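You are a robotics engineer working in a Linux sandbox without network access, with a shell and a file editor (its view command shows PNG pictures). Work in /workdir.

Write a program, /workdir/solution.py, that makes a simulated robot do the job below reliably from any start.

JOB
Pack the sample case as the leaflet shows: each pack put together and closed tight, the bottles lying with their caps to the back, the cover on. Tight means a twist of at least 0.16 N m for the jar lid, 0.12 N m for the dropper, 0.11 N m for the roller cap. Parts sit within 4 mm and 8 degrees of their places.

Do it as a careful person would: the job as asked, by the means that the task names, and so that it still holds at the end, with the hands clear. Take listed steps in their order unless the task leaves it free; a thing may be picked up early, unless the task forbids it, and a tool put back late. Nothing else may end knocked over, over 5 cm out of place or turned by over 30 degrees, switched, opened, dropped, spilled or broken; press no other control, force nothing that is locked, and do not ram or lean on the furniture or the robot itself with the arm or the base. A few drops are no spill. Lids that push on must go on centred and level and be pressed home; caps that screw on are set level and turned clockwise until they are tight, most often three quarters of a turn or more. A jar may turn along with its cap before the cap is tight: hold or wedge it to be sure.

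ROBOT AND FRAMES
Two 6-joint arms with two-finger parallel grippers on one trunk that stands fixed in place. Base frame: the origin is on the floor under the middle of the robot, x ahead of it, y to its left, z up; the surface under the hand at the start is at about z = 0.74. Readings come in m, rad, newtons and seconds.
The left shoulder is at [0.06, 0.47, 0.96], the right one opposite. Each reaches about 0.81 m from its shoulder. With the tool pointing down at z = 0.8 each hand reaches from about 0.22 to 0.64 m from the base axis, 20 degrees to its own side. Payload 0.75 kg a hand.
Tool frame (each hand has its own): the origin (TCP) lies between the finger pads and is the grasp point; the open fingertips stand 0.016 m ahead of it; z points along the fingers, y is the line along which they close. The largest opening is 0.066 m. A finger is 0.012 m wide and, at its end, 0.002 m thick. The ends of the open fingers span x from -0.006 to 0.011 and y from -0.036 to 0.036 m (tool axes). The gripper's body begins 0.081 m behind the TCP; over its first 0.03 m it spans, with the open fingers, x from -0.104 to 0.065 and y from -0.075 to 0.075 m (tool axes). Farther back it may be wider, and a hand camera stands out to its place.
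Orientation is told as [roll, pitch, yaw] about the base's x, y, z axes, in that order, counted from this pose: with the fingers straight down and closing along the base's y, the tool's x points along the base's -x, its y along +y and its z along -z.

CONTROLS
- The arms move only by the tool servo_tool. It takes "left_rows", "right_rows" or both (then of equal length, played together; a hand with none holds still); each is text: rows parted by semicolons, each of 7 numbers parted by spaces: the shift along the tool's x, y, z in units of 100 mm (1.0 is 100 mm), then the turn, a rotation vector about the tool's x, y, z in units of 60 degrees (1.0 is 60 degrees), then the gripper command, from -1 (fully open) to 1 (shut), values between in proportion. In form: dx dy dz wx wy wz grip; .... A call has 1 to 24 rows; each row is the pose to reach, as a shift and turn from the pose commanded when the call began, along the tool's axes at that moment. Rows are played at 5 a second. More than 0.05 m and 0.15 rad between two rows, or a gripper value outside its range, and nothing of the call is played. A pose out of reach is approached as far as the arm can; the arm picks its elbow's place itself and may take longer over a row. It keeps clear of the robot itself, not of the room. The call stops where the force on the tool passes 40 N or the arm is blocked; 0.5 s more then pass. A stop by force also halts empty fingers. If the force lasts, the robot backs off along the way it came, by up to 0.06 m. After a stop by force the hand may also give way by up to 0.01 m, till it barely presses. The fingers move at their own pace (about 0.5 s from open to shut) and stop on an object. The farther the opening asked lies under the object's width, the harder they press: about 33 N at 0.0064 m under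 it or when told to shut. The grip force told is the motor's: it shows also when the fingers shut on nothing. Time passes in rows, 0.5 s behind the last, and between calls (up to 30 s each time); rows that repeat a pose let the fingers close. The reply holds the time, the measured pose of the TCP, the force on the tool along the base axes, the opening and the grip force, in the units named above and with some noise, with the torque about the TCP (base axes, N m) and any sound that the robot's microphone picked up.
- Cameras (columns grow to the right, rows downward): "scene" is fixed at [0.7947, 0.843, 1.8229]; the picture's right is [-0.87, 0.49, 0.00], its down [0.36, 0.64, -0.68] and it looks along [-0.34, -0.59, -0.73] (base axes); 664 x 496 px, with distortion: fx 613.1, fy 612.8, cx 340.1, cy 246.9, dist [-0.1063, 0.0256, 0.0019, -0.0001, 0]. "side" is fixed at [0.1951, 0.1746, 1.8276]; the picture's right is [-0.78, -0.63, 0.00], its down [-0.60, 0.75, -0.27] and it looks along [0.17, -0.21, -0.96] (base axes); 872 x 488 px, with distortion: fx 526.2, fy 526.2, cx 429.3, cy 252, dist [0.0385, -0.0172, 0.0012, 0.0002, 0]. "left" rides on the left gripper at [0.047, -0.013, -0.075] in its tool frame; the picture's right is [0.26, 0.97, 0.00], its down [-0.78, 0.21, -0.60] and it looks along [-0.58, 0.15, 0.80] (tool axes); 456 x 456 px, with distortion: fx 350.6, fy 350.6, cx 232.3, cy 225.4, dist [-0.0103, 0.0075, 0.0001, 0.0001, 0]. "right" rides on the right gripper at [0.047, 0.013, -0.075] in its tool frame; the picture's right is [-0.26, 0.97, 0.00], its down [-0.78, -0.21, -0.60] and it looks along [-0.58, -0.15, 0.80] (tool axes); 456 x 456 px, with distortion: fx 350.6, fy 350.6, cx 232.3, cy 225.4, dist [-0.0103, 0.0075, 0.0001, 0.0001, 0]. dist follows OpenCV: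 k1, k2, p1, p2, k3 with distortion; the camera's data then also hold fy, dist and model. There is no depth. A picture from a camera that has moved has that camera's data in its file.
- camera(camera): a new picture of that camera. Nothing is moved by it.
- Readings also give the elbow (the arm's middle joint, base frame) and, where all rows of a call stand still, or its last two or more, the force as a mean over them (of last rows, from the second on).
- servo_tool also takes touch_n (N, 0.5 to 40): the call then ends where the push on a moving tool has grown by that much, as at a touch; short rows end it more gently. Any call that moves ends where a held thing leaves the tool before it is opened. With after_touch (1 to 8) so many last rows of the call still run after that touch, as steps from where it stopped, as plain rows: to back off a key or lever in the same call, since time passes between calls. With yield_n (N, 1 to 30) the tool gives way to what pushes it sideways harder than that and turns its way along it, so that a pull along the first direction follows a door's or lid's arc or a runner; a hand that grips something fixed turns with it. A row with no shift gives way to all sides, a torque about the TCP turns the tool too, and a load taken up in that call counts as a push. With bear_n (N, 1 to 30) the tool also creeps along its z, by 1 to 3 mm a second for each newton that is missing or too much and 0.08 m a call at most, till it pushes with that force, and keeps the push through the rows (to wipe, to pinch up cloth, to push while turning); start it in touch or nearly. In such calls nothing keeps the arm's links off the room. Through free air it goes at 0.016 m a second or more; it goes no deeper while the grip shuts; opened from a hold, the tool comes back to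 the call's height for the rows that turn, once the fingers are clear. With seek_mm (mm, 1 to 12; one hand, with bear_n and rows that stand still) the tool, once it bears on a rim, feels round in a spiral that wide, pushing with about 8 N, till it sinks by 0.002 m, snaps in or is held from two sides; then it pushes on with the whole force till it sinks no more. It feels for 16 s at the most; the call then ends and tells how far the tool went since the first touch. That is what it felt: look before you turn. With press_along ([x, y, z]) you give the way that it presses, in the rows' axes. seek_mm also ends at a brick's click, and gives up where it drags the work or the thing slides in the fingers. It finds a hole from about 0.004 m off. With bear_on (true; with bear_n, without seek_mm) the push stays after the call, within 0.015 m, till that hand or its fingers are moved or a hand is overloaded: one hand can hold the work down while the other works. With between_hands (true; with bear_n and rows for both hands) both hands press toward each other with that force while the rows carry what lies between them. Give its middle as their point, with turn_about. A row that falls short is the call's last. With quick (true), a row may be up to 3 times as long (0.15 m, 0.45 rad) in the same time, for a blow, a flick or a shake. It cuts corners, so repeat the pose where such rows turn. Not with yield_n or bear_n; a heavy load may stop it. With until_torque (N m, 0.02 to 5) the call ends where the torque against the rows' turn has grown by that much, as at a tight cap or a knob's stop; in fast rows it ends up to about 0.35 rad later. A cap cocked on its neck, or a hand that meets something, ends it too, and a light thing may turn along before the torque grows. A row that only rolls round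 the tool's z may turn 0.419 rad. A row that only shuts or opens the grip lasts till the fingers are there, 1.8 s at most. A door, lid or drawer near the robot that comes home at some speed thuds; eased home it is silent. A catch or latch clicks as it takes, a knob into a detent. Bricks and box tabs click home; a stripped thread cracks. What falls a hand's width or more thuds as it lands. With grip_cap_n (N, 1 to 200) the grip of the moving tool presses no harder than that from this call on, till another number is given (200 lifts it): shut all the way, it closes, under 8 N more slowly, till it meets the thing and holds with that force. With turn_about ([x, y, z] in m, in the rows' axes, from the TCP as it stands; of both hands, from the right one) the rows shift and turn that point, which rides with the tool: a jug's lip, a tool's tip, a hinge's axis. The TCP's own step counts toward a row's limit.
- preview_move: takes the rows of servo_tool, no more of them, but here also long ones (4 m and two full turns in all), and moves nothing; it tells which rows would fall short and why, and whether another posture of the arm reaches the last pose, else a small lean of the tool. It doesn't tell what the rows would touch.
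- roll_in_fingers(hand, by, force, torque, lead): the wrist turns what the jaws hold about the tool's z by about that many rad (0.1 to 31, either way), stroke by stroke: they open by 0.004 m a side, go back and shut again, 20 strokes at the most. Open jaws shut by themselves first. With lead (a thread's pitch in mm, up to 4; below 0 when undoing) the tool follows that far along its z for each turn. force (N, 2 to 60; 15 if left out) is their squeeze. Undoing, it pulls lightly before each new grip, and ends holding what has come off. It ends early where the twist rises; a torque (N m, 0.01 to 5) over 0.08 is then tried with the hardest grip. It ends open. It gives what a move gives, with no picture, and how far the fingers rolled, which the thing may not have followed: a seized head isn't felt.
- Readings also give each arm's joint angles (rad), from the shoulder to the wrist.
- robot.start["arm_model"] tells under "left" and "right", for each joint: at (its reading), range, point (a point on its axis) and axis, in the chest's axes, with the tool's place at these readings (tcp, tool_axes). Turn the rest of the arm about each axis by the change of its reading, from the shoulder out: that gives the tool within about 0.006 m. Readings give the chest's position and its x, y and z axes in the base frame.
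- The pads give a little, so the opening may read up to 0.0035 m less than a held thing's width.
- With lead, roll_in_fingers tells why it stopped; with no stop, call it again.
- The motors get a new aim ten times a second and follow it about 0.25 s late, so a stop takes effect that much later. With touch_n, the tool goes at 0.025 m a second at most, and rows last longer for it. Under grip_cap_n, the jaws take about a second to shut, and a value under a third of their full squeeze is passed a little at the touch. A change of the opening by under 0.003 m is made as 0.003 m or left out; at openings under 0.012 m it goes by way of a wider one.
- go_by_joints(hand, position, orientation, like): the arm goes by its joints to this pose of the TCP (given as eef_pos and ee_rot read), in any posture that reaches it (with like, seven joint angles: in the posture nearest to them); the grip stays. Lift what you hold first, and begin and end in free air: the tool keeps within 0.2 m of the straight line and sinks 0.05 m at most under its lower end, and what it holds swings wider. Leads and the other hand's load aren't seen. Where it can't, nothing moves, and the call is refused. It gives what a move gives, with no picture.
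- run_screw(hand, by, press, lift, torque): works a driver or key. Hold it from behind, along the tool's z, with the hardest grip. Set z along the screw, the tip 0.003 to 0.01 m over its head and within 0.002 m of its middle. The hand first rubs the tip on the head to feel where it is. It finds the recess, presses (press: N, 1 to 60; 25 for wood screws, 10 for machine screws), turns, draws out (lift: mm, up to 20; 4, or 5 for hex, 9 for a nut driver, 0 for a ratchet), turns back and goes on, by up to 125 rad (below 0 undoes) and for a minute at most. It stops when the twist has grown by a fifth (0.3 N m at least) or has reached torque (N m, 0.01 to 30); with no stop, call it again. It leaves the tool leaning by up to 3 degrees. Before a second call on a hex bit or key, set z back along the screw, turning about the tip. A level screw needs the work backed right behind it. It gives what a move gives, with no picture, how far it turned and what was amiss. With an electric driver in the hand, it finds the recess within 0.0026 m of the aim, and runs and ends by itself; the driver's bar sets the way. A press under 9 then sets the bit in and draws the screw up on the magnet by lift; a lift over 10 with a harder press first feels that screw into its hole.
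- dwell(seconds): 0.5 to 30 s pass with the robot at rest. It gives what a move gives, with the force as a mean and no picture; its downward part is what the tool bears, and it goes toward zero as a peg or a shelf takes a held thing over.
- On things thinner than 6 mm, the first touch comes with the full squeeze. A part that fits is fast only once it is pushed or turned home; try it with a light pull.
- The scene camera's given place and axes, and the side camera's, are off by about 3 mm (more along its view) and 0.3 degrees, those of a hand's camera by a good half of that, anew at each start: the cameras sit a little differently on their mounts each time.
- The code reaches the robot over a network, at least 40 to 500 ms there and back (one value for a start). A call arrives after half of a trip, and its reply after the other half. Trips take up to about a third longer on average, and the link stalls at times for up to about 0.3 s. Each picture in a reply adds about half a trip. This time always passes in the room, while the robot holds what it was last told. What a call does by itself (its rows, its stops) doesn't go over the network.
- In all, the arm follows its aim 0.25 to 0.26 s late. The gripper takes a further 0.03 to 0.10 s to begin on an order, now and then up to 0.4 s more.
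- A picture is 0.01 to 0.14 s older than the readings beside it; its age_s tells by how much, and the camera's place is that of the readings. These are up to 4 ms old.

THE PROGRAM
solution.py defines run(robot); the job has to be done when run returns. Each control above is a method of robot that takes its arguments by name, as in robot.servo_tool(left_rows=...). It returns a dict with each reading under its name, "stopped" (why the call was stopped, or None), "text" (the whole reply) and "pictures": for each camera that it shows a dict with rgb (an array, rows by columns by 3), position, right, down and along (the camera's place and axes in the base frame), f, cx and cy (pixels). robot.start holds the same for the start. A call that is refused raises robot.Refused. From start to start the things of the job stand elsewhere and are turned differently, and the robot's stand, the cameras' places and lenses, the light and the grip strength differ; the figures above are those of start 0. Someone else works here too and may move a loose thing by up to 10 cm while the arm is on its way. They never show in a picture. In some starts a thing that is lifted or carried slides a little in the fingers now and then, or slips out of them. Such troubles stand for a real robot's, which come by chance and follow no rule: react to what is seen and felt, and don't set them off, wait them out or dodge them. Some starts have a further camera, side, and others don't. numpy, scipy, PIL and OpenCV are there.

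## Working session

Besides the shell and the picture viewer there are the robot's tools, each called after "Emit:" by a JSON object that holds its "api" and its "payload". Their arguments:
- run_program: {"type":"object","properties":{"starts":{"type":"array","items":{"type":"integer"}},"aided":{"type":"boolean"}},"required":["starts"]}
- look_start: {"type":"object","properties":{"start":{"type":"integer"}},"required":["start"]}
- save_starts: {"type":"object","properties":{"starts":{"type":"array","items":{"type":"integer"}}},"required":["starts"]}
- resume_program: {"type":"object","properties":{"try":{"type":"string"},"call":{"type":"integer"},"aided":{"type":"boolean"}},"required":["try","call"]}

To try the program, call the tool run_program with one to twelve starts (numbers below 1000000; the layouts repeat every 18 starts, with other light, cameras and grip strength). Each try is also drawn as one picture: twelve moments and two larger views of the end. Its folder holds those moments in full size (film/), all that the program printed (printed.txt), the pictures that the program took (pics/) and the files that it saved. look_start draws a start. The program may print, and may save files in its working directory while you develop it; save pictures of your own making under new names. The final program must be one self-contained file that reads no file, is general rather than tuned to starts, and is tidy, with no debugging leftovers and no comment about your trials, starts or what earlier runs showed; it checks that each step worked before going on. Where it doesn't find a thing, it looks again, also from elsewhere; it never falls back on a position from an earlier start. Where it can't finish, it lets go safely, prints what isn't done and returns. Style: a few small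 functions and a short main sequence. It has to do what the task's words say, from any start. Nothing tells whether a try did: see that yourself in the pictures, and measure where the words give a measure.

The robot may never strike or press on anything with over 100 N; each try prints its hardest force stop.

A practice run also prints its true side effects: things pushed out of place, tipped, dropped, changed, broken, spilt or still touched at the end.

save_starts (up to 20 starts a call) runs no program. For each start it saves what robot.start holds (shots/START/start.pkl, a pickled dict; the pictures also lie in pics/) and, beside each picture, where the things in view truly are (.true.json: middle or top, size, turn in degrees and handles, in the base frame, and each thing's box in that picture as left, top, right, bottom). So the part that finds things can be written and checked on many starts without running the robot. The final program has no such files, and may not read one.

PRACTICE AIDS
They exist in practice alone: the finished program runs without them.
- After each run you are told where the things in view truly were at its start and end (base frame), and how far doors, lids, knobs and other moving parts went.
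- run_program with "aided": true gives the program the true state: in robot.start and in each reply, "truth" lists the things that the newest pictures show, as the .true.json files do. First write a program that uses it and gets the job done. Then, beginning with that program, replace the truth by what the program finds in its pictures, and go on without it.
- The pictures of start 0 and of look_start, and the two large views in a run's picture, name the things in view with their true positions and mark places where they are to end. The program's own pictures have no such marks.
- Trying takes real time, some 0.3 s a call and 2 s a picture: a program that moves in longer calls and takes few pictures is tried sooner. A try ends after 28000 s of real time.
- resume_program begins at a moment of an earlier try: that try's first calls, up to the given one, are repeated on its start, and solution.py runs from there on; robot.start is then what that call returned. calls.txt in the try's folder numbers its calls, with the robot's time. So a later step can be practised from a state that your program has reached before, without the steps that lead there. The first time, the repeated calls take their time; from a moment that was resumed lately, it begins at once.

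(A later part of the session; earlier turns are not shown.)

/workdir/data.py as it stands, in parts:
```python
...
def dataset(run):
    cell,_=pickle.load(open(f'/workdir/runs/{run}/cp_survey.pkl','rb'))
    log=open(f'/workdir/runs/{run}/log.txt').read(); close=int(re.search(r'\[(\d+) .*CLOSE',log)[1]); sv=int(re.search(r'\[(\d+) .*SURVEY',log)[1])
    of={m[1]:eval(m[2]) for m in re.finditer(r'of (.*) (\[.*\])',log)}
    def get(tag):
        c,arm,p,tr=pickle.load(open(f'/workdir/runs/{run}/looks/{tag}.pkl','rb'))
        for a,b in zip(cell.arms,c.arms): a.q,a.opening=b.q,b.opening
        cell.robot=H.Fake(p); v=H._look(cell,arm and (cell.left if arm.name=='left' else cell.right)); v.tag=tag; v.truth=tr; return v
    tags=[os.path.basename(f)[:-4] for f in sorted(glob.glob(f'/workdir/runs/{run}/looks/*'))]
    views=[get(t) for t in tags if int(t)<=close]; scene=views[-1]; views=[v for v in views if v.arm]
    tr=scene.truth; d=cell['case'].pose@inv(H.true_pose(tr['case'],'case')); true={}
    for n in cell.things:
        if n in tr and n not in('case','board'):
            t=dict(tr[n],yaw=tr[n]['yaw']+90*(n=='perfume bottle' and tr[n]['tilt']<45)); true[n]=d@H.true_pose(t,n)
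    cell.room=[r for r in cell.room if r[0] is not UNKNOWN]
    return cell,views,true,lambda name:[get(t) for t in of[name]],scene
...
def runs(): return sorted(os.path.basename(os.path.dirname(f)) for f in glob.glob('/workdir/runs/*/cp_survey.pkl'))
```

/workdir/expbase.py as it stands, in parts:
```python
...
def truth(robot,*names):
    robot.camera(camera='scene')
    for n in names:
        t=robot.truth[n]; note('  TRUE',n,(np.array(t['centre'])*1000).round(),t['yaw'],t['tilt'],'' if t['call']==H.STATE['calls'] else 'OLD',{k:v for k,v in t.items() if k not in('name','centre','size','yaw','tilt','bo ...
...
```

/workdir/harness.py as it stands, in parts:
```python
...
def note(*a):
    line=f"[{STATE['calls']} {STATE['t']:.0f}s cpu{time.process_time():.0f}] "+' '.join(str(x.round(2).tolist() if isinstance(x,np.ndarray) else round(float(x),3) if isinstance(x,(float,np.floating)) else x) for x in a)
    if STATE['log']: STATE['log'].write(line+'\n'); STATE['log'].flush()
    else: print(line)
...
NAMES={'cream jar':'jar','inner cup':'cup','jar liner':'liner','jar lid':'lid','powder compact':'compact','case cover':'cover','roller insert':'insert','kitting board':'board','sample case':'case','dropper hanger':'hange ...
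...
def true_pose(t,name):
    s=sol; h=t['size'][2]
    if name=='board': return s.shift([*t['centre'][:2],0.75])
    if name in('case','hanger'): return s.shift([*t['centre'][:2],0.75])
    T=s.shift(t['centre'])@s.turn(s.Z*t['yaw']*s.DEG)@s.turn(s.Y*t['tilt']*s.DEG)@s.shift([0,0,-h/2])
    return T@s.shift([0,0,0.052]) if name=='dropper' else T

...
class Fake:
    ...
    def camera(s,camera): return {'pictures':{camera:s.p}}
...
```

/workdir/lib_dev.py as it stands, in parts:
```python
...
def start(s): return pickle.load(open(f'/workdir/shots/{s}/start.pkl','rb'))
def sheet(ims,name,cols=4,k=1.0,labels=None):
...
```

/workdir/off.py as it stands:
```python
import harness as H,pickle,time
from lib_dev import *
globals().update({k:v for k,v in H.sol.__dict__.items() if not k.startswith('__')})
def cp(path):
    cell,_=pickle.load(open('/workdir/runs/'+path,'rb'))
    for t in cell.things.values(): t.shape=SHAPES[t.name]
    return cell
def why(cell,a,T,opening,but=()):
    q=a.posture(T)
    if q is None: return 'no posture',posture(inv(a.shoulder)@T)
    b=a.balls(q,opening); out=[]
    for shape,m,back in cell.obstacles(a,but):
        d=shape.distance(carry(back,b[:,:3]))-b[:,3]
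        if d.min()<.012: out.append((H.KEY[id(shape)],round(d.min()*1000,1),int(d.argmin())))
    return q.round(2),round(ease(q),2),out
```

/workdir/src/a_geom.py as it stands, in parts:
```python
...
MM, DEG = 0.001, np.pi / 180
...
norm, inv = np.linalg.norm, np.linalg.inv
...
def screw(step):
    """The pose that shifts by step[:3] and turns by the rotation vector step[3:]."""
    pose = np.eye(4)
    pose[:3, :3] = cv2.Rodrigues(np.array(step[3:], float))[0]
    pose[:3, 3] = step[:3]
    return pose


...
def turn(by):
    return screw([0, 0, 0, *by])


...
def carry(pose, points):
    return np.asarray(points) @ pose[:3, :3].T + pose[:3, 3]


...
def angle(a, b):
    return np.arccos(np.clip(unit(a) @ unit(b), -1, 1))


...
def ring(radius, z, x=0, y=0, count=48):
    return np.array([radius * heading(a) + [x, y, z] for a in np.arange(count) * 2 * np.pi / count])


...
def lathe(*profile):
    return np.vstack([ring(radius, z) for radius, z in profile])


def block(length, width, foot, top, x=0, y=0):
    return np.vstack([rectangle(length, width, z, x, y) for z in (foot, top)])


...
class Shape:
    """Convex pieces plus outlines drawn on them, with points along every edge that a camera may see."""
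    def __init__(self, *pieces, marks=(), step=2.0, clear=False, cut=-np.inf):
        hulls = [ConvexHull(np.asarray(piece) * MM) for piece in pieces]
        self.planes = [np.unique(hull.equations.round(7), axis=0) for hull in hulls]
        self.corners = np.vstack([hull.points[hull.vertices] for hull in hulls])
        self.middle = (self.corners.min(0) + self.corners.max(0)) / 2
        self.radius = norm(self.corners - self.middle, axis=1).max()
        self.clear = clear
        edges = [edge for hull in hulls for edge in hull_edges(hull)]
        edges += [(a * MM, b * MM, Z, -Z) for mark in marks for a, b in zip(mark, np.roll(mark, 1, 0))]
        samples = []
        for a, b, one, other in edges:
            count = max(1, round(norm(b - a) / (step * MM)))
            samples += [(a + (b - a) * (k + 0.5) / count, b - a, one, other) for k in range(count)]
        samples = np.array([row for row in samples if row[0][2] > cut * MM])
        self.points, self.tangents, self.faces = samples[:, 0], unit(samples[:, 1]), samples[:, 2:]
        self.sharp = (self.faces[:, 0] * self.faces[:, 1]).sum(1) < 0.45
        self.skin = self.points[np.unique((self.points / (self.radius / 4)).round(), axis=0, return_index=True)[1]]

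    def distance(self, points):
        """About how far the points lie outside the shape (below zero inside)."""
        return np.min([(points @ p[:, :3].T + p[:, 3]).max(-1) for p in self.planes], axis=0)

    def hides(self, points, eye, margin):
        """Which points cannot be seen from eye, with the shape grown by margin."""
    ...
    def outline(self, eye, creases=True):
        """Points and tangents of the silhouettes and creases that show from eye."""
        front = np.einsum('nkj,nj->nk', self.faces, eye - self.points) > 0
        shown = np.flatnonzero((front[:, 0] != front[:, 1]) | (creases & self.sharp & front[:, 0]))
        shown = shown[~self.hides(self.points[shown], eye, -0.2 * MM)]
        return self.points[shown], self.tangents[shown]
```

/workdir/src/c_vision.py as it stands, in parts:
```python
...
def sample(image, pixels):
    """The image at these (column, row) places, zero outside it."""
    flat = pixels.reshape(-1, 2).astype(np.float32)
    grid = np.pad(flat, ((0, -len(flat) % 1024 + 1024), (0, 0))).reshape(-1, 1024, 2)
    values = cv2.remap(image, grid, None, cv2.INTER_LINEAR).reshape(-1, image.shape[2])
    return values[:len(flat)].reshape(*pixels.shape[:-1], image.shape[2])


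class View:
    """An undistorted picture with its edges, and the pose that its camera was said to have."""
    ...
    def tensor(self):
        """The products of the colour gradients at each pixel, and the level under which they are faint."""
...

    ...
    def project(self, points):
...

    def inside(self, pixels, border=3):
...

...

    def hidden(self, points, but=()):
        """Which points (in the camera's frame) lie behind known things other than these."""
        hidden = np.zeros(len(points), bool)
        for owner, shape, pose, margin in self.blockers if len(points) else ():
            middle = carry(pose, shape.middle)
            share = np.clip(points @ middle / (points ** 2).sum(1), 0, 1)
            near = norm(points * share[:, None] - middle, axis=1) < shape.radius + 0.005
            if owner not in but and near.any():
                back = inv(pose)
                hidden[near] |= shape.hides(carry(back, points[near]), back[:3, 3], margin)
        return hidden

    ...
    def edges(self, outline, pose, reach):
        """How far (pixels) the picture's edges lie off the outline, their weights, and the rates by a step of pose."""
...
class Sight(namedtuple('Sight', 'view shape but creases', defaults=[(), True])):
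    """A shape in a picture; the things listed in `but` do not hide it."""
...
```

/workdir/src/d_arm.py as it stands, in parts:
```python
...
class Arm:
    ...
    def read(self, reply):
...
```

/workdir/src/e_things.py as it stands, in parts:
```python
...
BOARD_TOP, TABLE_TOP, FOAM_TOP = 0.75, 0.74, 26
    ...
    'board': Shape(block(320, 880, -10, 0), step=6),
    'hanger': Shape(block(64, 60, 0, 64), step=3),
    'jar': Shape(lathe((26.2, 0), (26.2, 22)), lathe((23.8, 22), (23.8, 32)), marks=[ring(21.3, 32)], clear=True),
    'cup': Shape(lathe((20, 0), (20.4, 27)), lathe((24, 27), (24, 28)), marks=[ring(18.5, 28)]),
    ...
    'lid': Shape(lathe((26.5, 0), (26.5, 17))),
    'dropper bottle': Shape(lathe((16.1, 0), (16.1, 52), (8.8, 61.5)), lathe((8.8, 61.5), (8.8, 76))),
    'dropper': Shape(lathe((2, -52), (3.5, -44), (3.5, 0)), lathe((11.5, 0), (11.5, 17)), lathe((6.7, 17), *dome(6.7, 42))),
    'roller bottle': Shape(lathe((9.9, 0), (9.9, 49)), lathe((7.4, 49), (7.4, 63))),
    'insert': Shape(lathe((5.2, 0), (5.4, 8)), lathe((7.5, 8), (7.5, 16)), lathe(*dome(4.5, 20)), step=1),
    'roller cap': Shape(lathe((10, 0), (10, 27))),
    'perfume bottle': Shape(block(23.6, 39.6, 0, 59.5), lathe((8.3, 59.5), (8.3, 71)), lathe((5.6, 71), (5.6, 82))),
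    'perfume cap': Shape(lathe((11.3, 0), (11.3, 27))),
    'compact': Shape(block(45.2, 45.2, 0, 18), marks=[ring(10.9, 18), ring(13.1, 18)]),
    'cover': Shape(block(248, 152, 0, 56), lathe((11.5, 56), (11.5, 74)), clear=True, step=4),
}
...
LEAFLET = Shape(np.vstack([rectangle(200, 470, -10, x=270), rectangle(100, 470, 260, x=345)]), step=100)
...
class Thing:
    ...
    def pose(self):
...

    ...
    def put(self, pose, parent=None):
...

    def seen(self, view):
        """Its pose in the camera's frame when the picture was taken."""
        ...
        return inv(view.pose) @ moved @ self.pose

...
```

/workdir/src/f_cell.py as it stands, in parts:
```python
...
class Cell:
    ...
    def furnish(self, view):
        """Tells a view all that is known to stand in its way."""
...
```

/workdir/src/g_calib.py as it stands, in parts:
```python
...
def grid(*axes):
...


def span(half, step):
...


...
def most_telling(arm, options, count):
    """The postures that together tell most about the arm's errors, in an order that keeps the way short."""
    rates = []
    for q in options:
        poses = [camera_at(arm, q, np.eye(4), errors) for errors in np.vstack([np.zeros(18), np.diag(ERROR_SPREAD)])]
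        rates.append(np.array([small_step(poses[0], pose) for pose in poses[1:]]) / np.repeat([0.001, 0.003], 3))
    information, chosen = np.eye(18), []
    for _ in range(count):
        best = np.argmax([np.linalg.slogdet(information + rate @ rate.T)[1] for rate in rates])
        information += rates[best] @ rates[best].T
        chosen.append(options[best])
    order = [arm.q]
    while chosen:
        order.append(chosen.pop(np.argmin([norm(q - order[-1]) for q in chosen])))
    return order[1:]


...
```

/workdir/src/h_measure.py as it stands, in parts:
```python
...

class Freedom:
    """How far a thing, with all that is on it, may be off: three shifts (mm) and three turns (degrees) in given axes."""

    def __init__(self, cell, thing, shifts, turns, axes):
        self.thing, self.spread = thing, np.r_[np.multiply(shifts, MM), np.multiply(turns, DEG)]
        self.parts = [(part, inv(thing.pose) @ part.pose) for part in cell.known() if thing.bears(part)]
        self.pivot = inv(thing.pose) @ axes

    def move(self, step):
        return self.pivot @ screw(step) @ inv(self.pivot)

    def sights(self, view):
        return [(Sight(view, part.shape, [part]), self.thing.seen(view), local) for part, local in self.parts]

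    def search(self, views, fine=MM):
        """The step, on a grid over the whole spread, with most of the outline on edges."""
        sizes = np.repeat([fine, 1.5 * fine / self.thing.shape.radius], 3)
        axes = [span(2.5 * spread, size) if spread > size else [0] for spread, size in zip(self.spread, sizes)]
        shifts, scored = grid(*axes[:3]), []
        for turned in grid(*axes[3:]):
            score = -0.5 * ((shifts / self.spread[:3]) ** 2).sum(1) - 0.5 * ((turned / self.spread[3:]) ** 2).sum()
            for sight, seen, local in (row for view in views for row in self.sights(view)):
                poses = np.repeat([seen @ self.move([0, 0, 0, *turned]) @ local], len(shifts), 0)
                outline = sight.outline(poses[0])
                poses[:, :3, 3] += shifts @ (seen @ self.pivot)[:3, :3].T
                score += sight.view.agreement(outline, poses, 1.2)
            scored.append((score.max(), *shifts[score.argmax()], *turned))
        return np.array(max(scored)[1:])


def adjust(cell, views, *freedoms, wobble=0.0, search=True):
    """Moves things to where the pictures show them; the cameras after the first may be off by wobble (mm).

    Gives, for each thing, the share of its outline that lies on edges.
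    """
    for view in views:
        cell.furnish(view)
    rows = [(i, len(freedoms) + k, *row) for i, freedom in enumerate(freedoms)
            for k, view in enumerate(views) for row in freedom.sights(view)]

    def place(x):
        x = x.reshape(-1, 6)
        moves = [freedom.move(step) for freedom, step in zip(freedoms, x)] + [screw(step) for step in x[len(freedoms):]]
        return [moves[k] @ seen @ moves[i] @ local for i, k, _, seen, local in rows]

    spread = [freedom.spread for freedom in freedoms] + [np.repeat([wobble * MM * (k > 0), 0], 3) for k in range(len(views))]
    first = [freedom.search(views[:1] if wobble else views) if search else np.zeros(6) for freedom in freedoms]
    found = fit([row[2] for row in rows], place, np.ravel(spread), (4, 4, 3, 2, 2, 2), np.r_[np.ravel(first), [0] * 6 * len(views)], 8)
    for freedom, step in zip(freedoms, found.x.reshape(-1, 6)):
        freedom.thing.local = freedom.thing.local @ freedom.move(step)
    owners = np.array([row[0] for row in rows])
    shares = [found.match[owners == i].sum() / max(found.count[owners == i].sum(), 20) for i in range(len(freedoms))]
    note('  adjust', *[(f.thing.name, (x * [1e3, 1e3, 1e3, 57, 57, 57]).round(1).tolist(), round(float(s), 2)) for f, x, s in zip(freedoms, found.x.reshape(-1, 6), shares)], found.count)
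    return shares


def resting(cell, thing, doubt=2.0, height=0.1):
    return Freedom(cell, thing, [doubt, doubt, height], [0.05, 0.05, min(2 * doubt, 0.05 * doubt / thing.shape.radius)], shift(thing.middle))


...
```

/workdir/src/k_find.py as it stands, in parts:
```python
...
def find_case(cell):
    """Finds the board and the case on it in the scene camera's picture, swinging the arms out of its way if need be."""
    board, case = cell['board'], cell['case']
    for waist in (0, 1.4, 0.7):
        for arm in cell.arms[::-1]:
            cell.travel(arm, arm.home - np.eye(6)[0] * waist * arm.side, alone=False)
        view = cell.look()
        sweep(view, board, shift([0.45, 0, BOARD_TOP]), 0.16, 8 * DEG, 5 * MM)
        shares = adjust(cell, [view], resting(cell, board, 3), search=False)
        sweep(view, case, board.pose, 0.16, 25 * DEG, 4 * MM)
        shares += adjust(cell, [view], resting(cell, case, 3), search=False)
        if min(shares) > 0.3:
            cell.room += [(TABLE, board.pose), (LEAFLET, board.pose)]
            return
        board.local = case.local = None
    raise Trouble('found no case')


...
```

View /workdir/view/a.png

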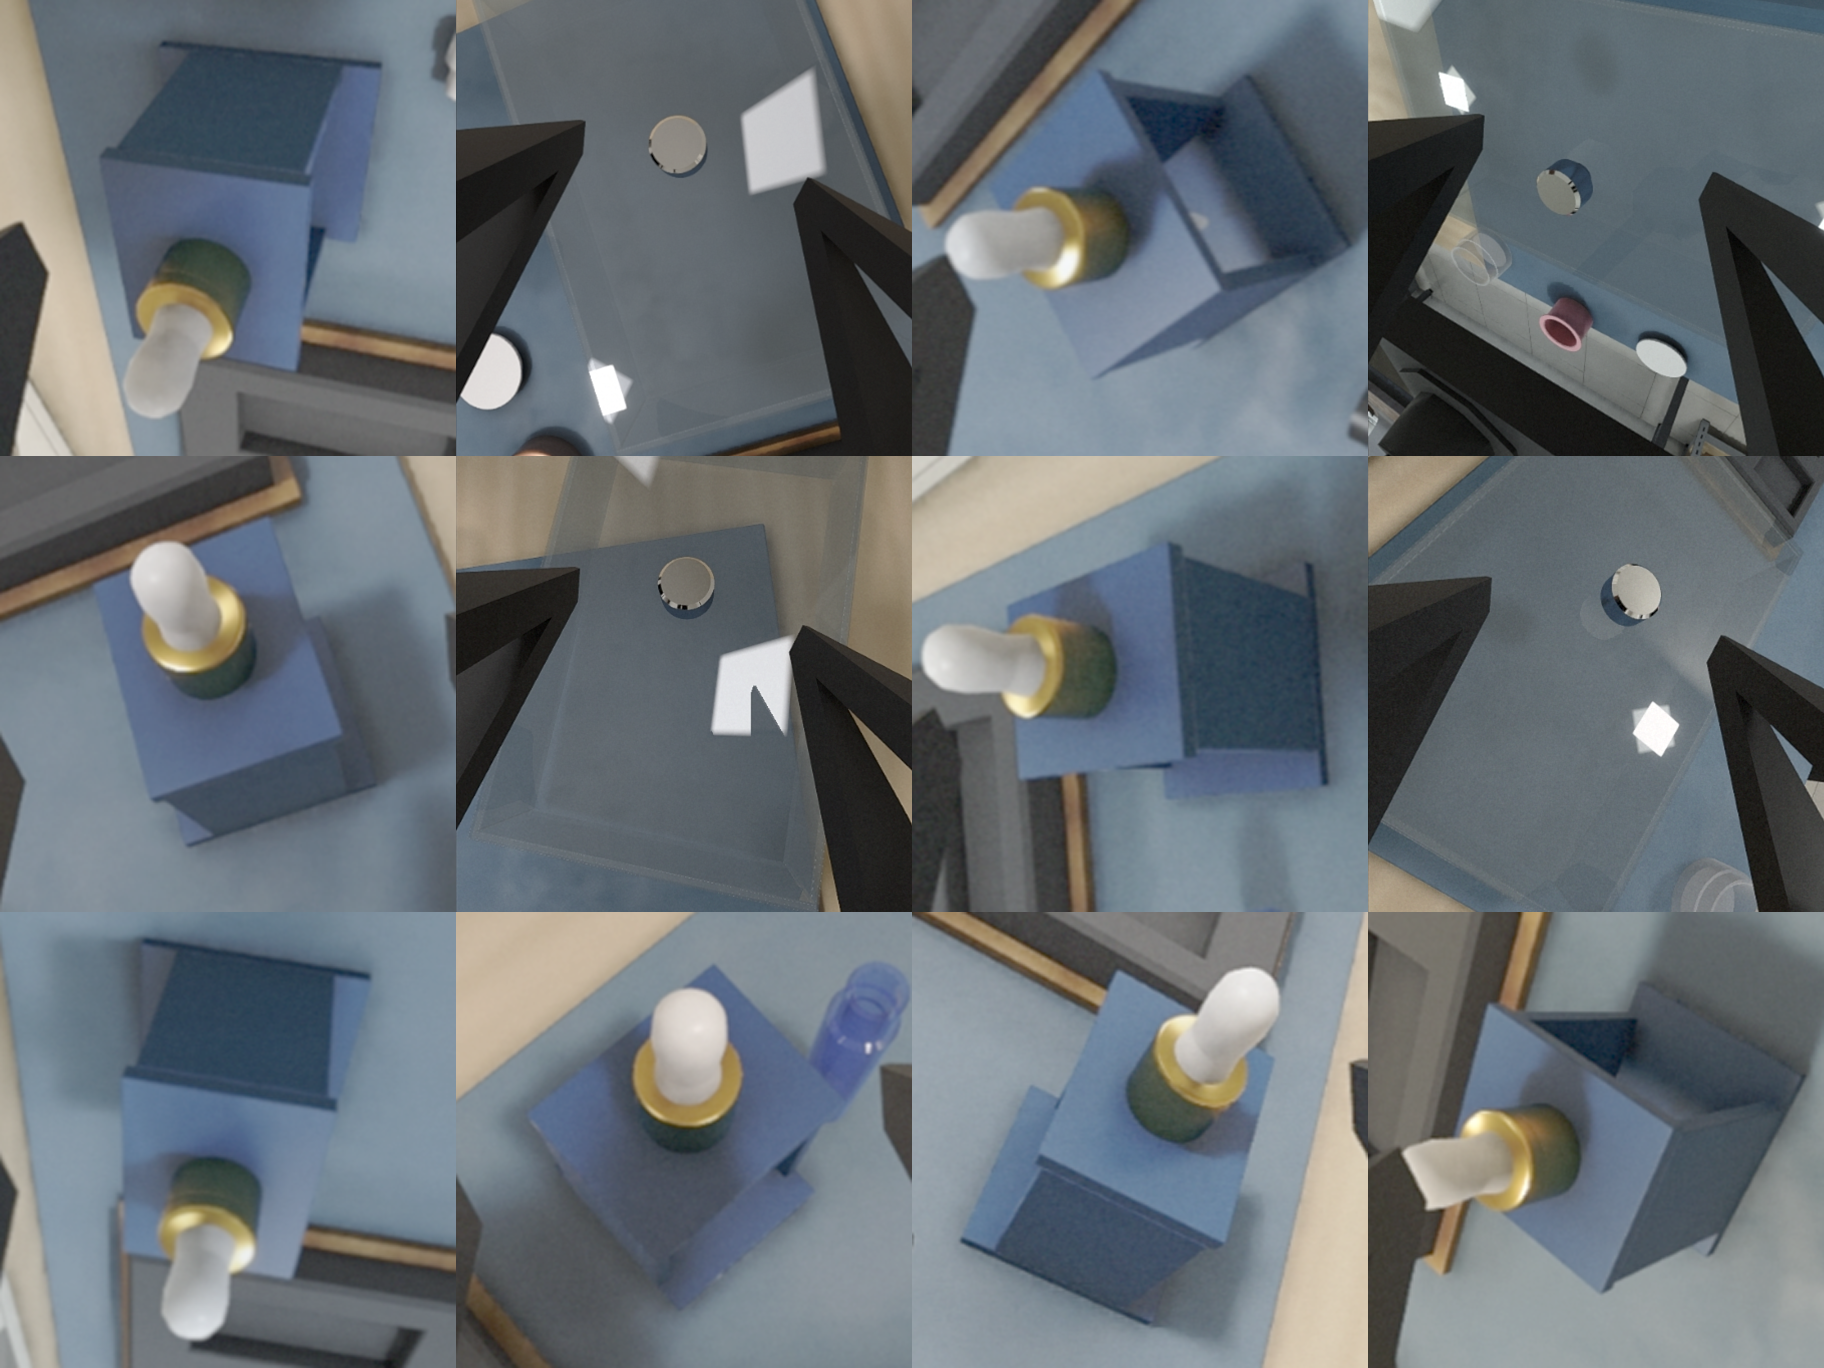

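```bash
cd /workdir && python3 - <<'P'
p='src/a_geom.py'; s=open(p).read()
s=s.replace('''        shown = shown[~self.hides(self.points[shown], eye, -0.2 * MM)]
''','''        shown = shown if self.clear else shown[~self.hides(self.points[shown], eye, -0.2 * MM)]
''')
open(p,'w').write(s)
P
cat > dims.py <<'P'
"""dev: fits shape sizes to the close looks"""
from data import *
import sys
H.sol.note=lambda *a:None
B={'hanger':(lambda s:Shape(block(s['bl'],s['bw'],0,s['bh']),*[block(s['wl'],3,s['bh'],s['z']-s['th'],y=k*s['wy']) for k in(1,-1)],block(s['tl'],s['tw'],s['z']-s['th'],s['z']),step=3),dict(bl=64,bw=60,bh=3,wl=44,wy=27.5,tl=48,tw=60,th=3,z=64)),
 'cover':(lambda s:Shape(block(s['l'],s['w'],0,s['h']),lathe((s['r'],s['h']),(s['r'],s['z'])),clear=True,step=4),dict(l=248,w=152,h=56,r=11.5,z=74)),
 'jar':(lambda s:Shape(lathe((s['R'],0),(s['R'],s['sh'])),lathe((s['n'],s['sh']),(s['n'],s['z'])),marks=[ring(s['i'],s['z']),ring(s['f'],s['fz'])],clear=True),dict(R=26.2,sh=22,n=23.8,z=32,i=21.3,f=21,fz=4.5))}
name=sys.argv[1]; build,s=B[name]; sets=[]
for r in runs()[::2]:
    cell,views,true,close,scene=dataset(r)
    for n in true: cell[n].put(true[n])
    t=cell[name]; t.shape=build(s)
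    vs=close(name)+sorted([v for v in views if v.inside(v.project(carry(inv(v.pose),t.middle)),30)],key=lambda v:norm(v.pose[:3,3]-t.middle))[:2]
    if angle(t.pose[:3,2],Z)>.03: continue
    adjust(cell,vs,resting(cell,t,2)); adjust(cell,vs,resting(cell,t,1,.3),search=False)
    for v in vs:
        cell.furnish(v); seen=t.seen(v); f=fit([Sight(v,t.shape,[t])],lambda x:[screw(x)@seen],[.001,.001,0,0,0,0],(3,2,2))
        for k in range(1): v.tens=None
        sets.append((v,screw(f.x)@seen,t))
View.tensor=lru_cache(100)(View.tensor.__wrapped__)
def score(s):
    sh=build(s); m=c=0
    for v,T,t in sets:
        o=v.outline(sh,T,[t]); m+=v.edges(o,T,1.5)[1].sum(); c+=len(o[0])
    return m/c
for it in range(2):
    for k in s:
        c=[(score({**s,k:s[k]+d}),round(s[k]+d,2)) for d in ((-2,-1,0,1,2) if it==0 else (-.6,-.3,0,.3,.6))]; s[k]=max(c)[1]
        if it==0: print(k,[(round(a,3),b) for a,b in c])
print(s,score(s))
P
(python3 dims.py hanger | sed 's/np.float64//g' > /tmp/h.txt &  python3 dims.py cover | sed 's/np.float64//g' > /tmp/c.txt; wait); python3 dims.py jar | sed 's/np.float64//g'; cat /tmp/h.txt /tmp/c.txt
```

```text
R [((0.197), 24.2), ((0.189), 25.2), ((0.296), 26.2), ((0.192), 27.2), ((0.164), 28.2)]
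sh [((0.273), 20), ((0.286), 21), ((0.296), 22), ((0.281), 23), ((0.27), 24)]
n [((0.308), 21.8), ((0.282), 22.8), ((0.296), 23.8), ((0.279), 24.8), ((0.258), 25.8)]
z [((0.283), 30), ((0.299), 31), ((0.308), 32), ((0.294), 33), ((0.283), 34)]
i [((0.28), 19.3), ((0.282), 20.3), ((0.308), 21.3), ((0.302), 22.3), ((0.271), 23.3)]
f [((0.289), 19), ((0.293), 20), ((0.308), 21), ((0.317), 22), ((0.268), 23)]
fz [((0.306), 2.5), ((0.312), 3.5), ((0.317), 4.5), ((0.312), 5.5), ((0.303), 6.5)]
{'R': 26.2, 'sh': 22, 'n': 21.8, 'z': 32, 'i': 21.6, 'f': 21.7, 'fz': 4.8} 0.3291436227776398
bl [((0.332), 62), ((0.341), 63), ((0.356), 64), ((0.358), 65), ((0.339), 66)]
bw [((0.326), 58), ((0.345), 59), ((0.358), 60), ((0.347), 61), ((0.336), 62)]
bh [((0.372), 1), ((0.363), 2), ((0.358), 3), ((0.358), 4), ((0.355), 5)]
wl [((0.341), 42), ((0.357), 43), ((0.372), 44), ((0.358), 45), ((0.337), 46)]
wy [((0.34), 25.5), ((0.359), 26.5), ((0.372), 27.5), ((0.387), 28.5), ((0.315), 29.5)]
tl [((0.3), 46), ((0.336), 47), ((0.387), 48), ((0.365), 49), ((0.323), 50)]
tw [((0.311), 58), ((0.343), 59), ((0.387), 60), ((0.367), 61), ((0.323), 62)]
th [((0.394), 1), ((0.383), 2), ((0.387), 3), ((0.39), 4), ((0.386), 5)]
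z [((0.31), 62), ((0.338), 63), ((0.394), 64), ((0.406), 65), ((0.348), 66)]
{'bl': 64.4, 'bw': 60, 'bh': 0.4, 'wl': 43.7, 'wy': 28.5, 'tl': 48, 'tw': 59.7, 'th': 0.7, 'z': 64.7} 0.4323485002201898
l [((0.326), 246), ((0.358), 247), ((0.379), 248), ((0.345), 249), ((0.308), 250)]
w [((0.3), 150), ((0.367), 151), ((0.379), 152), ((0.306), 153), ((0.245), 154)]
h [((0.245), 54), ((0.324), 55), ((0.379), 56), ((0.261), 57), ((0.2), 58)]
r [((0.315), 9.5), ((0.325), 10.5), ((0.379), 11.5), ((0.365), 12.5), ((0.3), 13.5)]
z [((0.341), 72), ((0.364), 73), ((0.379), 74), ((0.373), 75), ((0.353), 76)]
{'l': 248, 'w': 151.7, 'h': 56, 'r': 11.8, 'z': 74.6} 0.4048472878187165
```

```bash
cd /workdir && python3 - <<'P'
def sub(p,a,b):
    s=open(p).read(); assert s.count(a)==1,(p,a,s.count(a)); open(p,'w').write(s.replace(a,b))
sub('src/e_things.py',"Shape(block(64, 60, 0, 64), step=3),","Shape(block(64, 60, 0, 3), block(44, 3, 3, 61.5, y=28), block(44, 3, 3, 61.5, y=-28),\n                    block(48, 60, 61.5, 64.5), step=3),")
sub('src/e_things.py',"marks=[ring(21.3, 32)], clear=True","marks=[ring(21.6, 32), ring(21.7, 4.8)],\n                 clear=True")
sub('src/e_things.py',"lathe((11.5, 56), (11.5, 74))","lathe((11.7, 56), (11.7, 74.3))")
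sub('src/a_geom.py',"        self.clear = clear\n","        self.pieces, self.clear = pieces, clear\n        self.round = self.distance(carry(turn(Z * 0.3), self.corners)).max() < 0.3 * MM\n")
sub('src/c_vision.py','''    def hidden(self, points, but=()):
        """Which points (in the camera's frame) lie behind known things other than these."""''','''    def hidden(self, points, but=(), extra=0.0):
        """Which points (in the camera's frame) lie behind known things other than these, grown by extra."""''')
sub('src/c_vision.py',"back[:3, 3], margin)","back[:3, 3], margin + extra)")
sub('src/g_calib.py',"        chosen.append(options[best])","        chosen.append(options.pop(best))\n        del rates[best]")
sub('src/g_calib.py',"    for _ in range(count):\n        best","    for _ in range(min(count, len(options))):\n        best")
sub('src/h_measure.py','''    Gives, for each thing, the share of its outline that lies on edges.''','''    Gives, for each thing, the share of its outline that lies on edges and the number of its points in sight.''')
s=open('src/h_measure.py').read()
a=s.index("    shares = [found"); b=s.index("def resting")
s=s[:a]+'''    counts = np.bincount(owners, found.count)
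    matches = [Match(*pair) for pair in zip(np.bincount(owners, found.match) / np.maximum(counts, 20), counts)]
    note('  adjust', *[(f.thing.name, (x * [1e3, 1e3, 1e3, 57, 57, 57]).round(1).tolist(), round(float(s.share), 2)) for f, x, s in zip(freedoms, found.x.reshape(-1, 6), matches)], found.count)
    return matches


'''+s[b:]
s=s.replace('''class Freedom:''','''Match = namedtuple('Match', 'share count')


class Freedom:''')
open('src/h_measure.py','w').write(s)
sub('src/k_find.py',"shares = adjust(","matches = adjust(")
sub('src/k_find.py',"shares += adjust(","matches += adjust(")
sub('src/k_find.py',"min(shares) > 0.3","min(matches).share > 0.3")
s=open('src/k_find.py').read()
s+='''

BLUE = np.array([80, 105, 125])
COLOURS = {
    'hanger': (-0.38, 0.48, 4.16), 'cup': (0.28, 0.12, 4.44), 'lid': (0.19, -0.19, 4.84), 'liner': (-0.09, 0.05, 5.53),
    'compact': (0.46, 0.43, 4.12), 'dropper bottle': (0.27, 0.05, 3.36), 'roller bottle': (-0.34, 0.77, 4.05),
    'perfume bottle': (-0.38, -0.07, 4.83), 'dropper': (-0.08, 0.04, 5.16), 'roller cap': (-0.07, 0.04, 3.79),
    'insert': (-0.08, 0.05, 5.25),
}


def balance(cell, arm, views):
    """Sets the gains that make the board BLUE in a hand's camera."""
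    spots, colours = carry(cell['board'].pose, grid(span(0.14, 0.02), span(0.42, 0.02), [0])), []
    for view in views:
        points = carry(inv(view.pose), spots)
        colours.append(sample(view.rgb, view.project(points[view.inside(view.project(points)) & ~view.hidden(points)])))
    arm.gain = BLUE / np.median(np.vstack(colours), axis=0)


def cue(cell, view, colour, size):
    """A coarse picture of where something new of this colour and size shows, and of where the table is in sight."""
    coarse = tuple(view.size // 4)
    rays = np.insert((grid(*map(np.arange, coarse[::-1]))[:, ::-1] * 4 + 1.5 - view.centre) / view.focus, 2, 1, 1)
    points = rays * (view.pose[2, 3] - BOARD_TOP) / np.maximum(-rays @ view.pose[2, :3], 0.3)[:, None]
    to_board = inv(cell['board'].pose) @ view.pose
    free = ~view.hidden(points, extra=3 * MM) & ~LEAFLET.hides(carry(to_board, points), to_board[:3, 3], 0)
    free = np.float32(free).reshape(*coarse[::-1], 1)
    flow, rgb = (cv2.resize(np.float32(image), coarse, interpolation=cv2.INTER_AREA) for image in (view.flow(1.5), view.rgb))
    red, green, blue = np.moveaxis(np.log(rgb * view.arm.gain + 12), -1, 0)
    off = 0 * rgb if colour is None else (np.dstack([red - green, blue - green, green]) - colour) / [0.12, 0.12, 0.45]
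    layers = np.dstack([flow, norm(flow, axis=2), np.exp(-0.5 * (off ** 2).sum(2))]) * free
    layers = cv2.GaussianBlur(np.float32(layers), (0, 0), size * view.focus[0] / 4 / np.median(points[:, 2]))
    corners = (layers[..., 2] - norm(layers[..., :2], axis=2)) / 1000
    return np.dstack([corners * layers[..., 3] * free[..., 0], free])


def likely_spots(cell, thing, shape, views, count=6):
    """The places on the table where the pictures most look like this thing."""
    across, along = np.arange(-0.18, 0.33, 0.005), np.arange(-0.65, 0.65, 0.005)
    heights = [z for z in (0.005, 0.025, 0.045, 0.07) if z < np.ptp(shape.corners, axis=0).max() + 0.005]
    spots, sums = carry(cell['board'].pose, grid(across, along, heights)), 0
    for view in views:
        cell.furnish(view)
        pixels = view.project(carry(inv(view.pose), spots))
        sums += sample(cue(cell, view, COLOURS.get(thing.name), 0.01 if thing.name == 'cover' else 0.5 * shape.radius), (pixels - 1.5) / 4)
    scores = sums[:, 0] / (sums[:, 1] + 0.5)
    found = []
    while len(found) < count and scores.max() > 0.2 * (found[0][0] if found else 0):
        found.append((scores.max(), spots[scores.argmax()]))
        scores[norm(spots[:, :2] - found[-1][1][:2], axis=1) < 0.03] = 0
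    return found
'''
open('src/k_find.py','w').write(s)
P
cat > t24.py <<'P'
from data import *
import sys
H.sol.note=lambda *a:None
ORDER=['hanger','dropper','cup','compact','dropper bottle','roller bottle','perfume bottle','liner','lid','roller cap','cover','insert','perfume cap','jar']
for r in runs()[int(sys.argv[1])::2]:
    cell,views,true,close,scene=dataset(r); t0=time.time()
    for n in true: cell[n].local=None
    for v in views: cell.furnish(v)
    for a in cell.arms: balance(cell,a,[v for v in views if v.arm is a])
    out=[]
    for n in ORDER:
        t=cell[n]; m=carry(true[n],t.shape.middle)
        if n!='dropper':
            f=likely_spots(cell,t,t.shape,views); d=[norm(p[:2]-m[:2])*1000 for s,p in f]; k=int(np.argmin(d))
            out.append(f"{n[:3]+n[-3:]} {k}/{len(f)} {d[k]:.0f}")
        t.put(true[n])
    print(r[9:],'|'.join(out),round(time.time()-t0),flush=True)
P
python3 t24.py 0 > /tmp/0.txt & python3 t24.py 1; wait; cat /tmp/0.txt
```

```text
20 hanger 0/6 10|cupcup 0/6 8|comact 0/5 14|drotle 0/6 9|roltle 0/6 8|pertle 0/6 8|linner 2/6 17|lidlid 0/6 7|rolcap 0/6 12|covver 2/6 5|insert 0/6 4|percap 4/6 239|jarjar 5/6 321 12
22 hanger 0/6 9|cupcup 0/6 11|comact 0/6 9|drotle 0/6 6|roltle 0/6 3|pertle 0/6 10|linner 0/6 21|lidlid 0/6 8|rolcap 0/6 10|covver 5/6 131|insert 0/6 5|percap 4/6 258|jarjar 3/6 80 13
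24 hanger 0/6 5|cupcup 0/6 3|comact 1/6 15|drotle 0/6 4|roltle 0/2 3|pertle 2/6 10|linner 1/6 16|lidlid 0/6 11|rolcap 0/6 11|covver 2/6 293|insert 1/6 2|percap 2/6 3|jarjar 3/6 307 13
26 hanger 0/6 10|cupcup 0/6 11|comact 0/6 6|drotle 0/6 2|roltle 0/6 6|pertle 0/6 7|linner 0/6 13|lidlid 0/6 8|rolcap 5/6 169|covver 1/6 237|insert 0/6 7|percap 4/6 4|jarjar 0/6 264 14
27 hanger 0/6 8|cupcup 0/6 13|comact 0/6 8|drotle 0/6 8|roltle 0/4 7|pertle 0/6 8|linner 2/6 13|lidlid 0/6 9|rolcap 0/6 13|covver 2/6 262|insert 1/6 3|percap 0/6 9|jarjar 4/6 254 13
29 hanger 4/6 16|cupcup 0/6 11|comact 0/6 13|drotle 0/6 2|roltle 0/6 16|pertle 1/6 8|linner 2/6 16|lidlid 0/6 7|rolcap 0/6 10|covver 5/6 2|insert 2/6 84|percap 0/6 7|jarjar 5/6 222 13
31 hanger 5/6 17|cupcup 0/5 5|comact 0/6 11|drotle 0/6 3|roltle 0/6 10|pertle 0/6 7|linner 4/6 17|lidlid 0/6 6|rolcap 0/6 3|covver 4/6 8|insert 4/6 1|percap 1/6 8|jarjar 4/6 417 13
33 hanger 1/6 9|cupcup 0/6 1|comact 0/3 10|drotle 0/6 3|roltle 0/6 4|pertle 0/6 10|linner 0/6 18|lidlid 0/6 0|rolcap 0/6 9|covver 4/6 6|insert 2/6 3|percap 0/6 5|jarjar 2/6 9 12
35 hanger 0/6 4|cupcup 0/6 12|comact 0/5 8|drotle 0/6 2|roltle 0/3 5|pertle 0/6 5|linner 1/6 19|lidlid 0/6 5|rolcap 1/6 12|covver 2/6 15|insert 1/6 1|percap 0/6 13|jarjar 4/6 21 12
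19 hanger 0/6 10|cupcup 0/6 6|comact 0/5 12|drotle 0/6 4|roltle 0/6 5|pertle 1/6 11|linner 2/6 13|lidlid 0/6 12|rolcap 0/6 6|covver 3/6 520|insert 1/6 1|percap 4/6 7|jarjar 5/6 19 12
21 hanger 0/6 12|cupcup 0/4 4|comact 0/6 7|drotle 0/6 9|roltle 0/6 3|pertle 0/6 3|linner 3/6 21|lidlid 0/6 8|rolcap 0/5 10|covver 5/6 7|insert 0/6 3|percap 4/6 15|jarjar 1/6 71 13
23 hanger 0/6 10|cupcup 0/6 13|comact 0/6 8|drotle 0/4 6|roltle 0/5 4|pertle 0/6 4|linner 5/6 20|lidlid 0/6 5|rolcap 0/6 13|covver 0/6 192|insert 1/6 3|percap 2/6 344|jarjar 5/6 309 13
25 hanger 0/6 7|cupcup 0/6 10|comact 0/6 7|drotle 0/6 974|roltle 0/6 3|pertle 0/6 12|linner 2/6 13|lidlid 0/6 9|rolcap 4/6 9|covver 4/6 261|insert 1/6 3|percap 1/6 7|jarjar 4/6 195 14
18 hanger 0/6 11|cupcup 0/6 13|comact 0/6 11|drotle 0/6 4|roltle 0/5 10|pertle 0/6 2|linner 1/6 13|lidlid 0/6 12|rolcap 0/6 12|covver 4/6 356|insert 0/6 4|percap 0/6 6|jarjar 3/6 268 12
28 hanger 0/6 11|cupcup 0/6 11|comact 0/4 10|drotle 1/6 10|roltle 0/6 1|pertle 0/6 4|linner 0/6 9|lidlid 0/6 8|rolcap 0/6 14|covver 3/6 271|insert 2/6 9|percap 0/6 15|jarjar 2/6 318 13
30 hanger 0/6 15|cupcup 0/5 8|comact 0/6 11|drotle 0/6 7|roltle 0/6 2|pertle 3/6 23|linner 4/6 145|lidlid 0/6 11|rolcap 0/6 12|covver 3/6 7|insert 0/6 2|percap 0/6 1|jarjar 4/6 16 13
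32 hanger 0/6 10|cupcup 0/6 8|comact 0/3 6|drotle 0/6 7|roltle 0/6 5|pertle 1/6 7|linner 2/6 14|lidlid 0/6 8|rolcap 0/6 8|covver 5/6 325|insert 2/6 2|percap 3/6 1112|jarjar 2/6 16 12
34 hanger 0/6 10|cupcup 0/6 11|comact 0/6 10|drotle 0/6 1|roltle 0/6 7|pertle 0/6 6|linner 0/6 13|lidlid 0/4 4|rolcap 0/4 14|covver 5/6 150|insert 2/6 2|percap 0/6 9|jarjar 3/6 30 12
```

```bash
cd /workdir && cat > t25.py <<'P'
from data import *
import sys,inspect
H.sol.note=lambda *a:None
ORDER=['hanger','dropper','cup','compact','dropper bottle','roller bottle','perfume bottle','liner','lid','roller cap','cover','insert','perfume cap','jar']
r=[x for x in runs() if x.endswith(sys.argv[1])][0]; want=[a.replace('_',' ') for a in sys.argv[2:]]
cell,views,true,close,scene=dataset(r)
for n in true: cell[n].local=None
for v in views: cell.furnish(v)
for a in cell.arms: balance(cell,a,[v for v in views if v.arm is a])
across, along = np.arange(-0.18, 0.33, 0.005), np.arange(-0.65, 0.65, 0.005)
def up(m): return cv2.resize(m,None,fx=3.4,fy=3.4,interpolation=cv2.INTER_NEAREST)
ims=[]
spots=carry(cell['board'].pose,grid(across,along,[0.005])); S=0
for v in views:
    c=cue(cell,v,None,.01); px=v.project(carry(inv(v.pose),spots)); w=sample(c,(px-1.5)/4)[:,1:]; S=S+np.c_[sample(v.rgb,px)*w,w]
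ims.append(up(np.uint8(S[:,:3]/(S[:,3:]+1e-3)).reshape(len(across),-1,3))); ims.append(up(np.uint8(np.minimum(S[:,3]*40,255)).reshape(len(across),-1)))
for n in ORDER:
    t=cell[n]
    if n in want:
        got={}
        def tr(fr,ev,arg):
            if fr.f_code.co_name!='likely_spots': return None
            def loc(fr,ev,arg):
                if 'scores' in fr.f_locals and 's' not in got: got['s']=fr.f_locals['scores'].copy()
                return loc
            return loc
        sys.settrace(tr); f=likely_spots(cell,t,t.shape,views); sys.settrace(None)
        s=got['s'].reshape(len(across),len(along),-1).max(2); im=np.dstack([up(np.uint8(255*(np.maximum(s,0)/s.max())**.7))]*3)
        m=carry(inv(cell['board'].pose)@true[n],t.shape.middle); cv2.circle(im,(int((m[1]+.65)/.005*3.4),int((m[0]+.18)/.005*3.4)),16,(255,0,0),1); ims.append(im)
    t.put(true[n])
sheet(ims,'a',2,1,['','']+[n for n in ORDER if n in want])
P
python3 t25.py 23 liner cover perfume_cap jar
```

```text
(no output)
```

View /workdir/view/a.png

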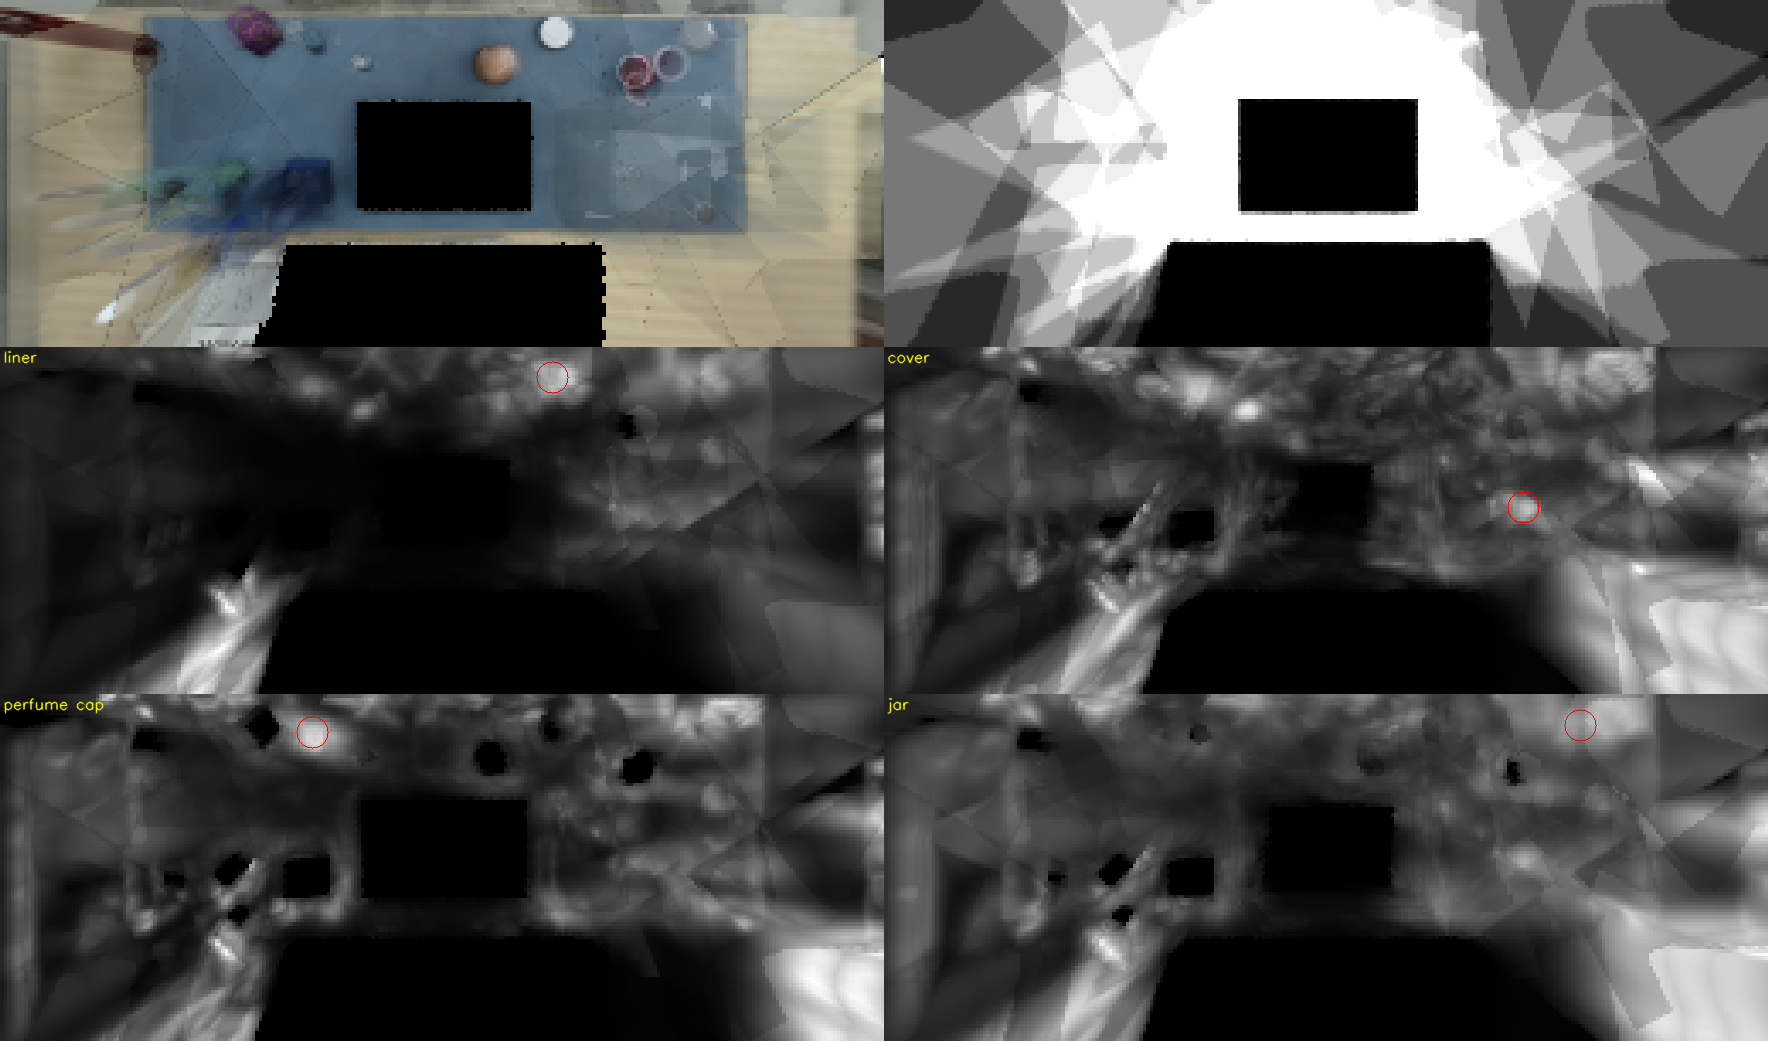

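```bash
cd /workdir && cat > t26.py <<'P'
from off import *
ims=[]
for s in range(18):
    st=start(s); T={H.NAMES.get(k,k):v for k,v in truth(s).items()}; B=H.true_pose(T['board'],'board')
    v=View(st['pictures']['side']); xs,ys=np.arange(.1,.62,.002),np.arange(-.45,.45,.002)
    im=sample(v.rgb,v.project(carry(inv(v.pose)@B,grid(xs,ys,[-.01])))).reshape(len(xs),-1,3).copy()
    C=carry(inv(B),v.pose[:3,3]); P=LEAFLET.corners; G=C+(P-C)*((C[2]+.01)/(C[2]-P[:,2]))[:,None]
    cv2.polylines(im,[cv2.convexHull(np.int32(np.c_[(G[:,1]+.45)/.002,(G[:,0]-.1)/.002]))],True,(255,0,0),1)
    cv2.putText(im,f"{B[0,3]:.2f} {B[1,3]:.2f}",(30,15),0,.5,(0,0,255),1); ims.append(im)
sheet(ims,'a',4,1,range(18))
P
python3 t26.py
```

```text
(no output)
```

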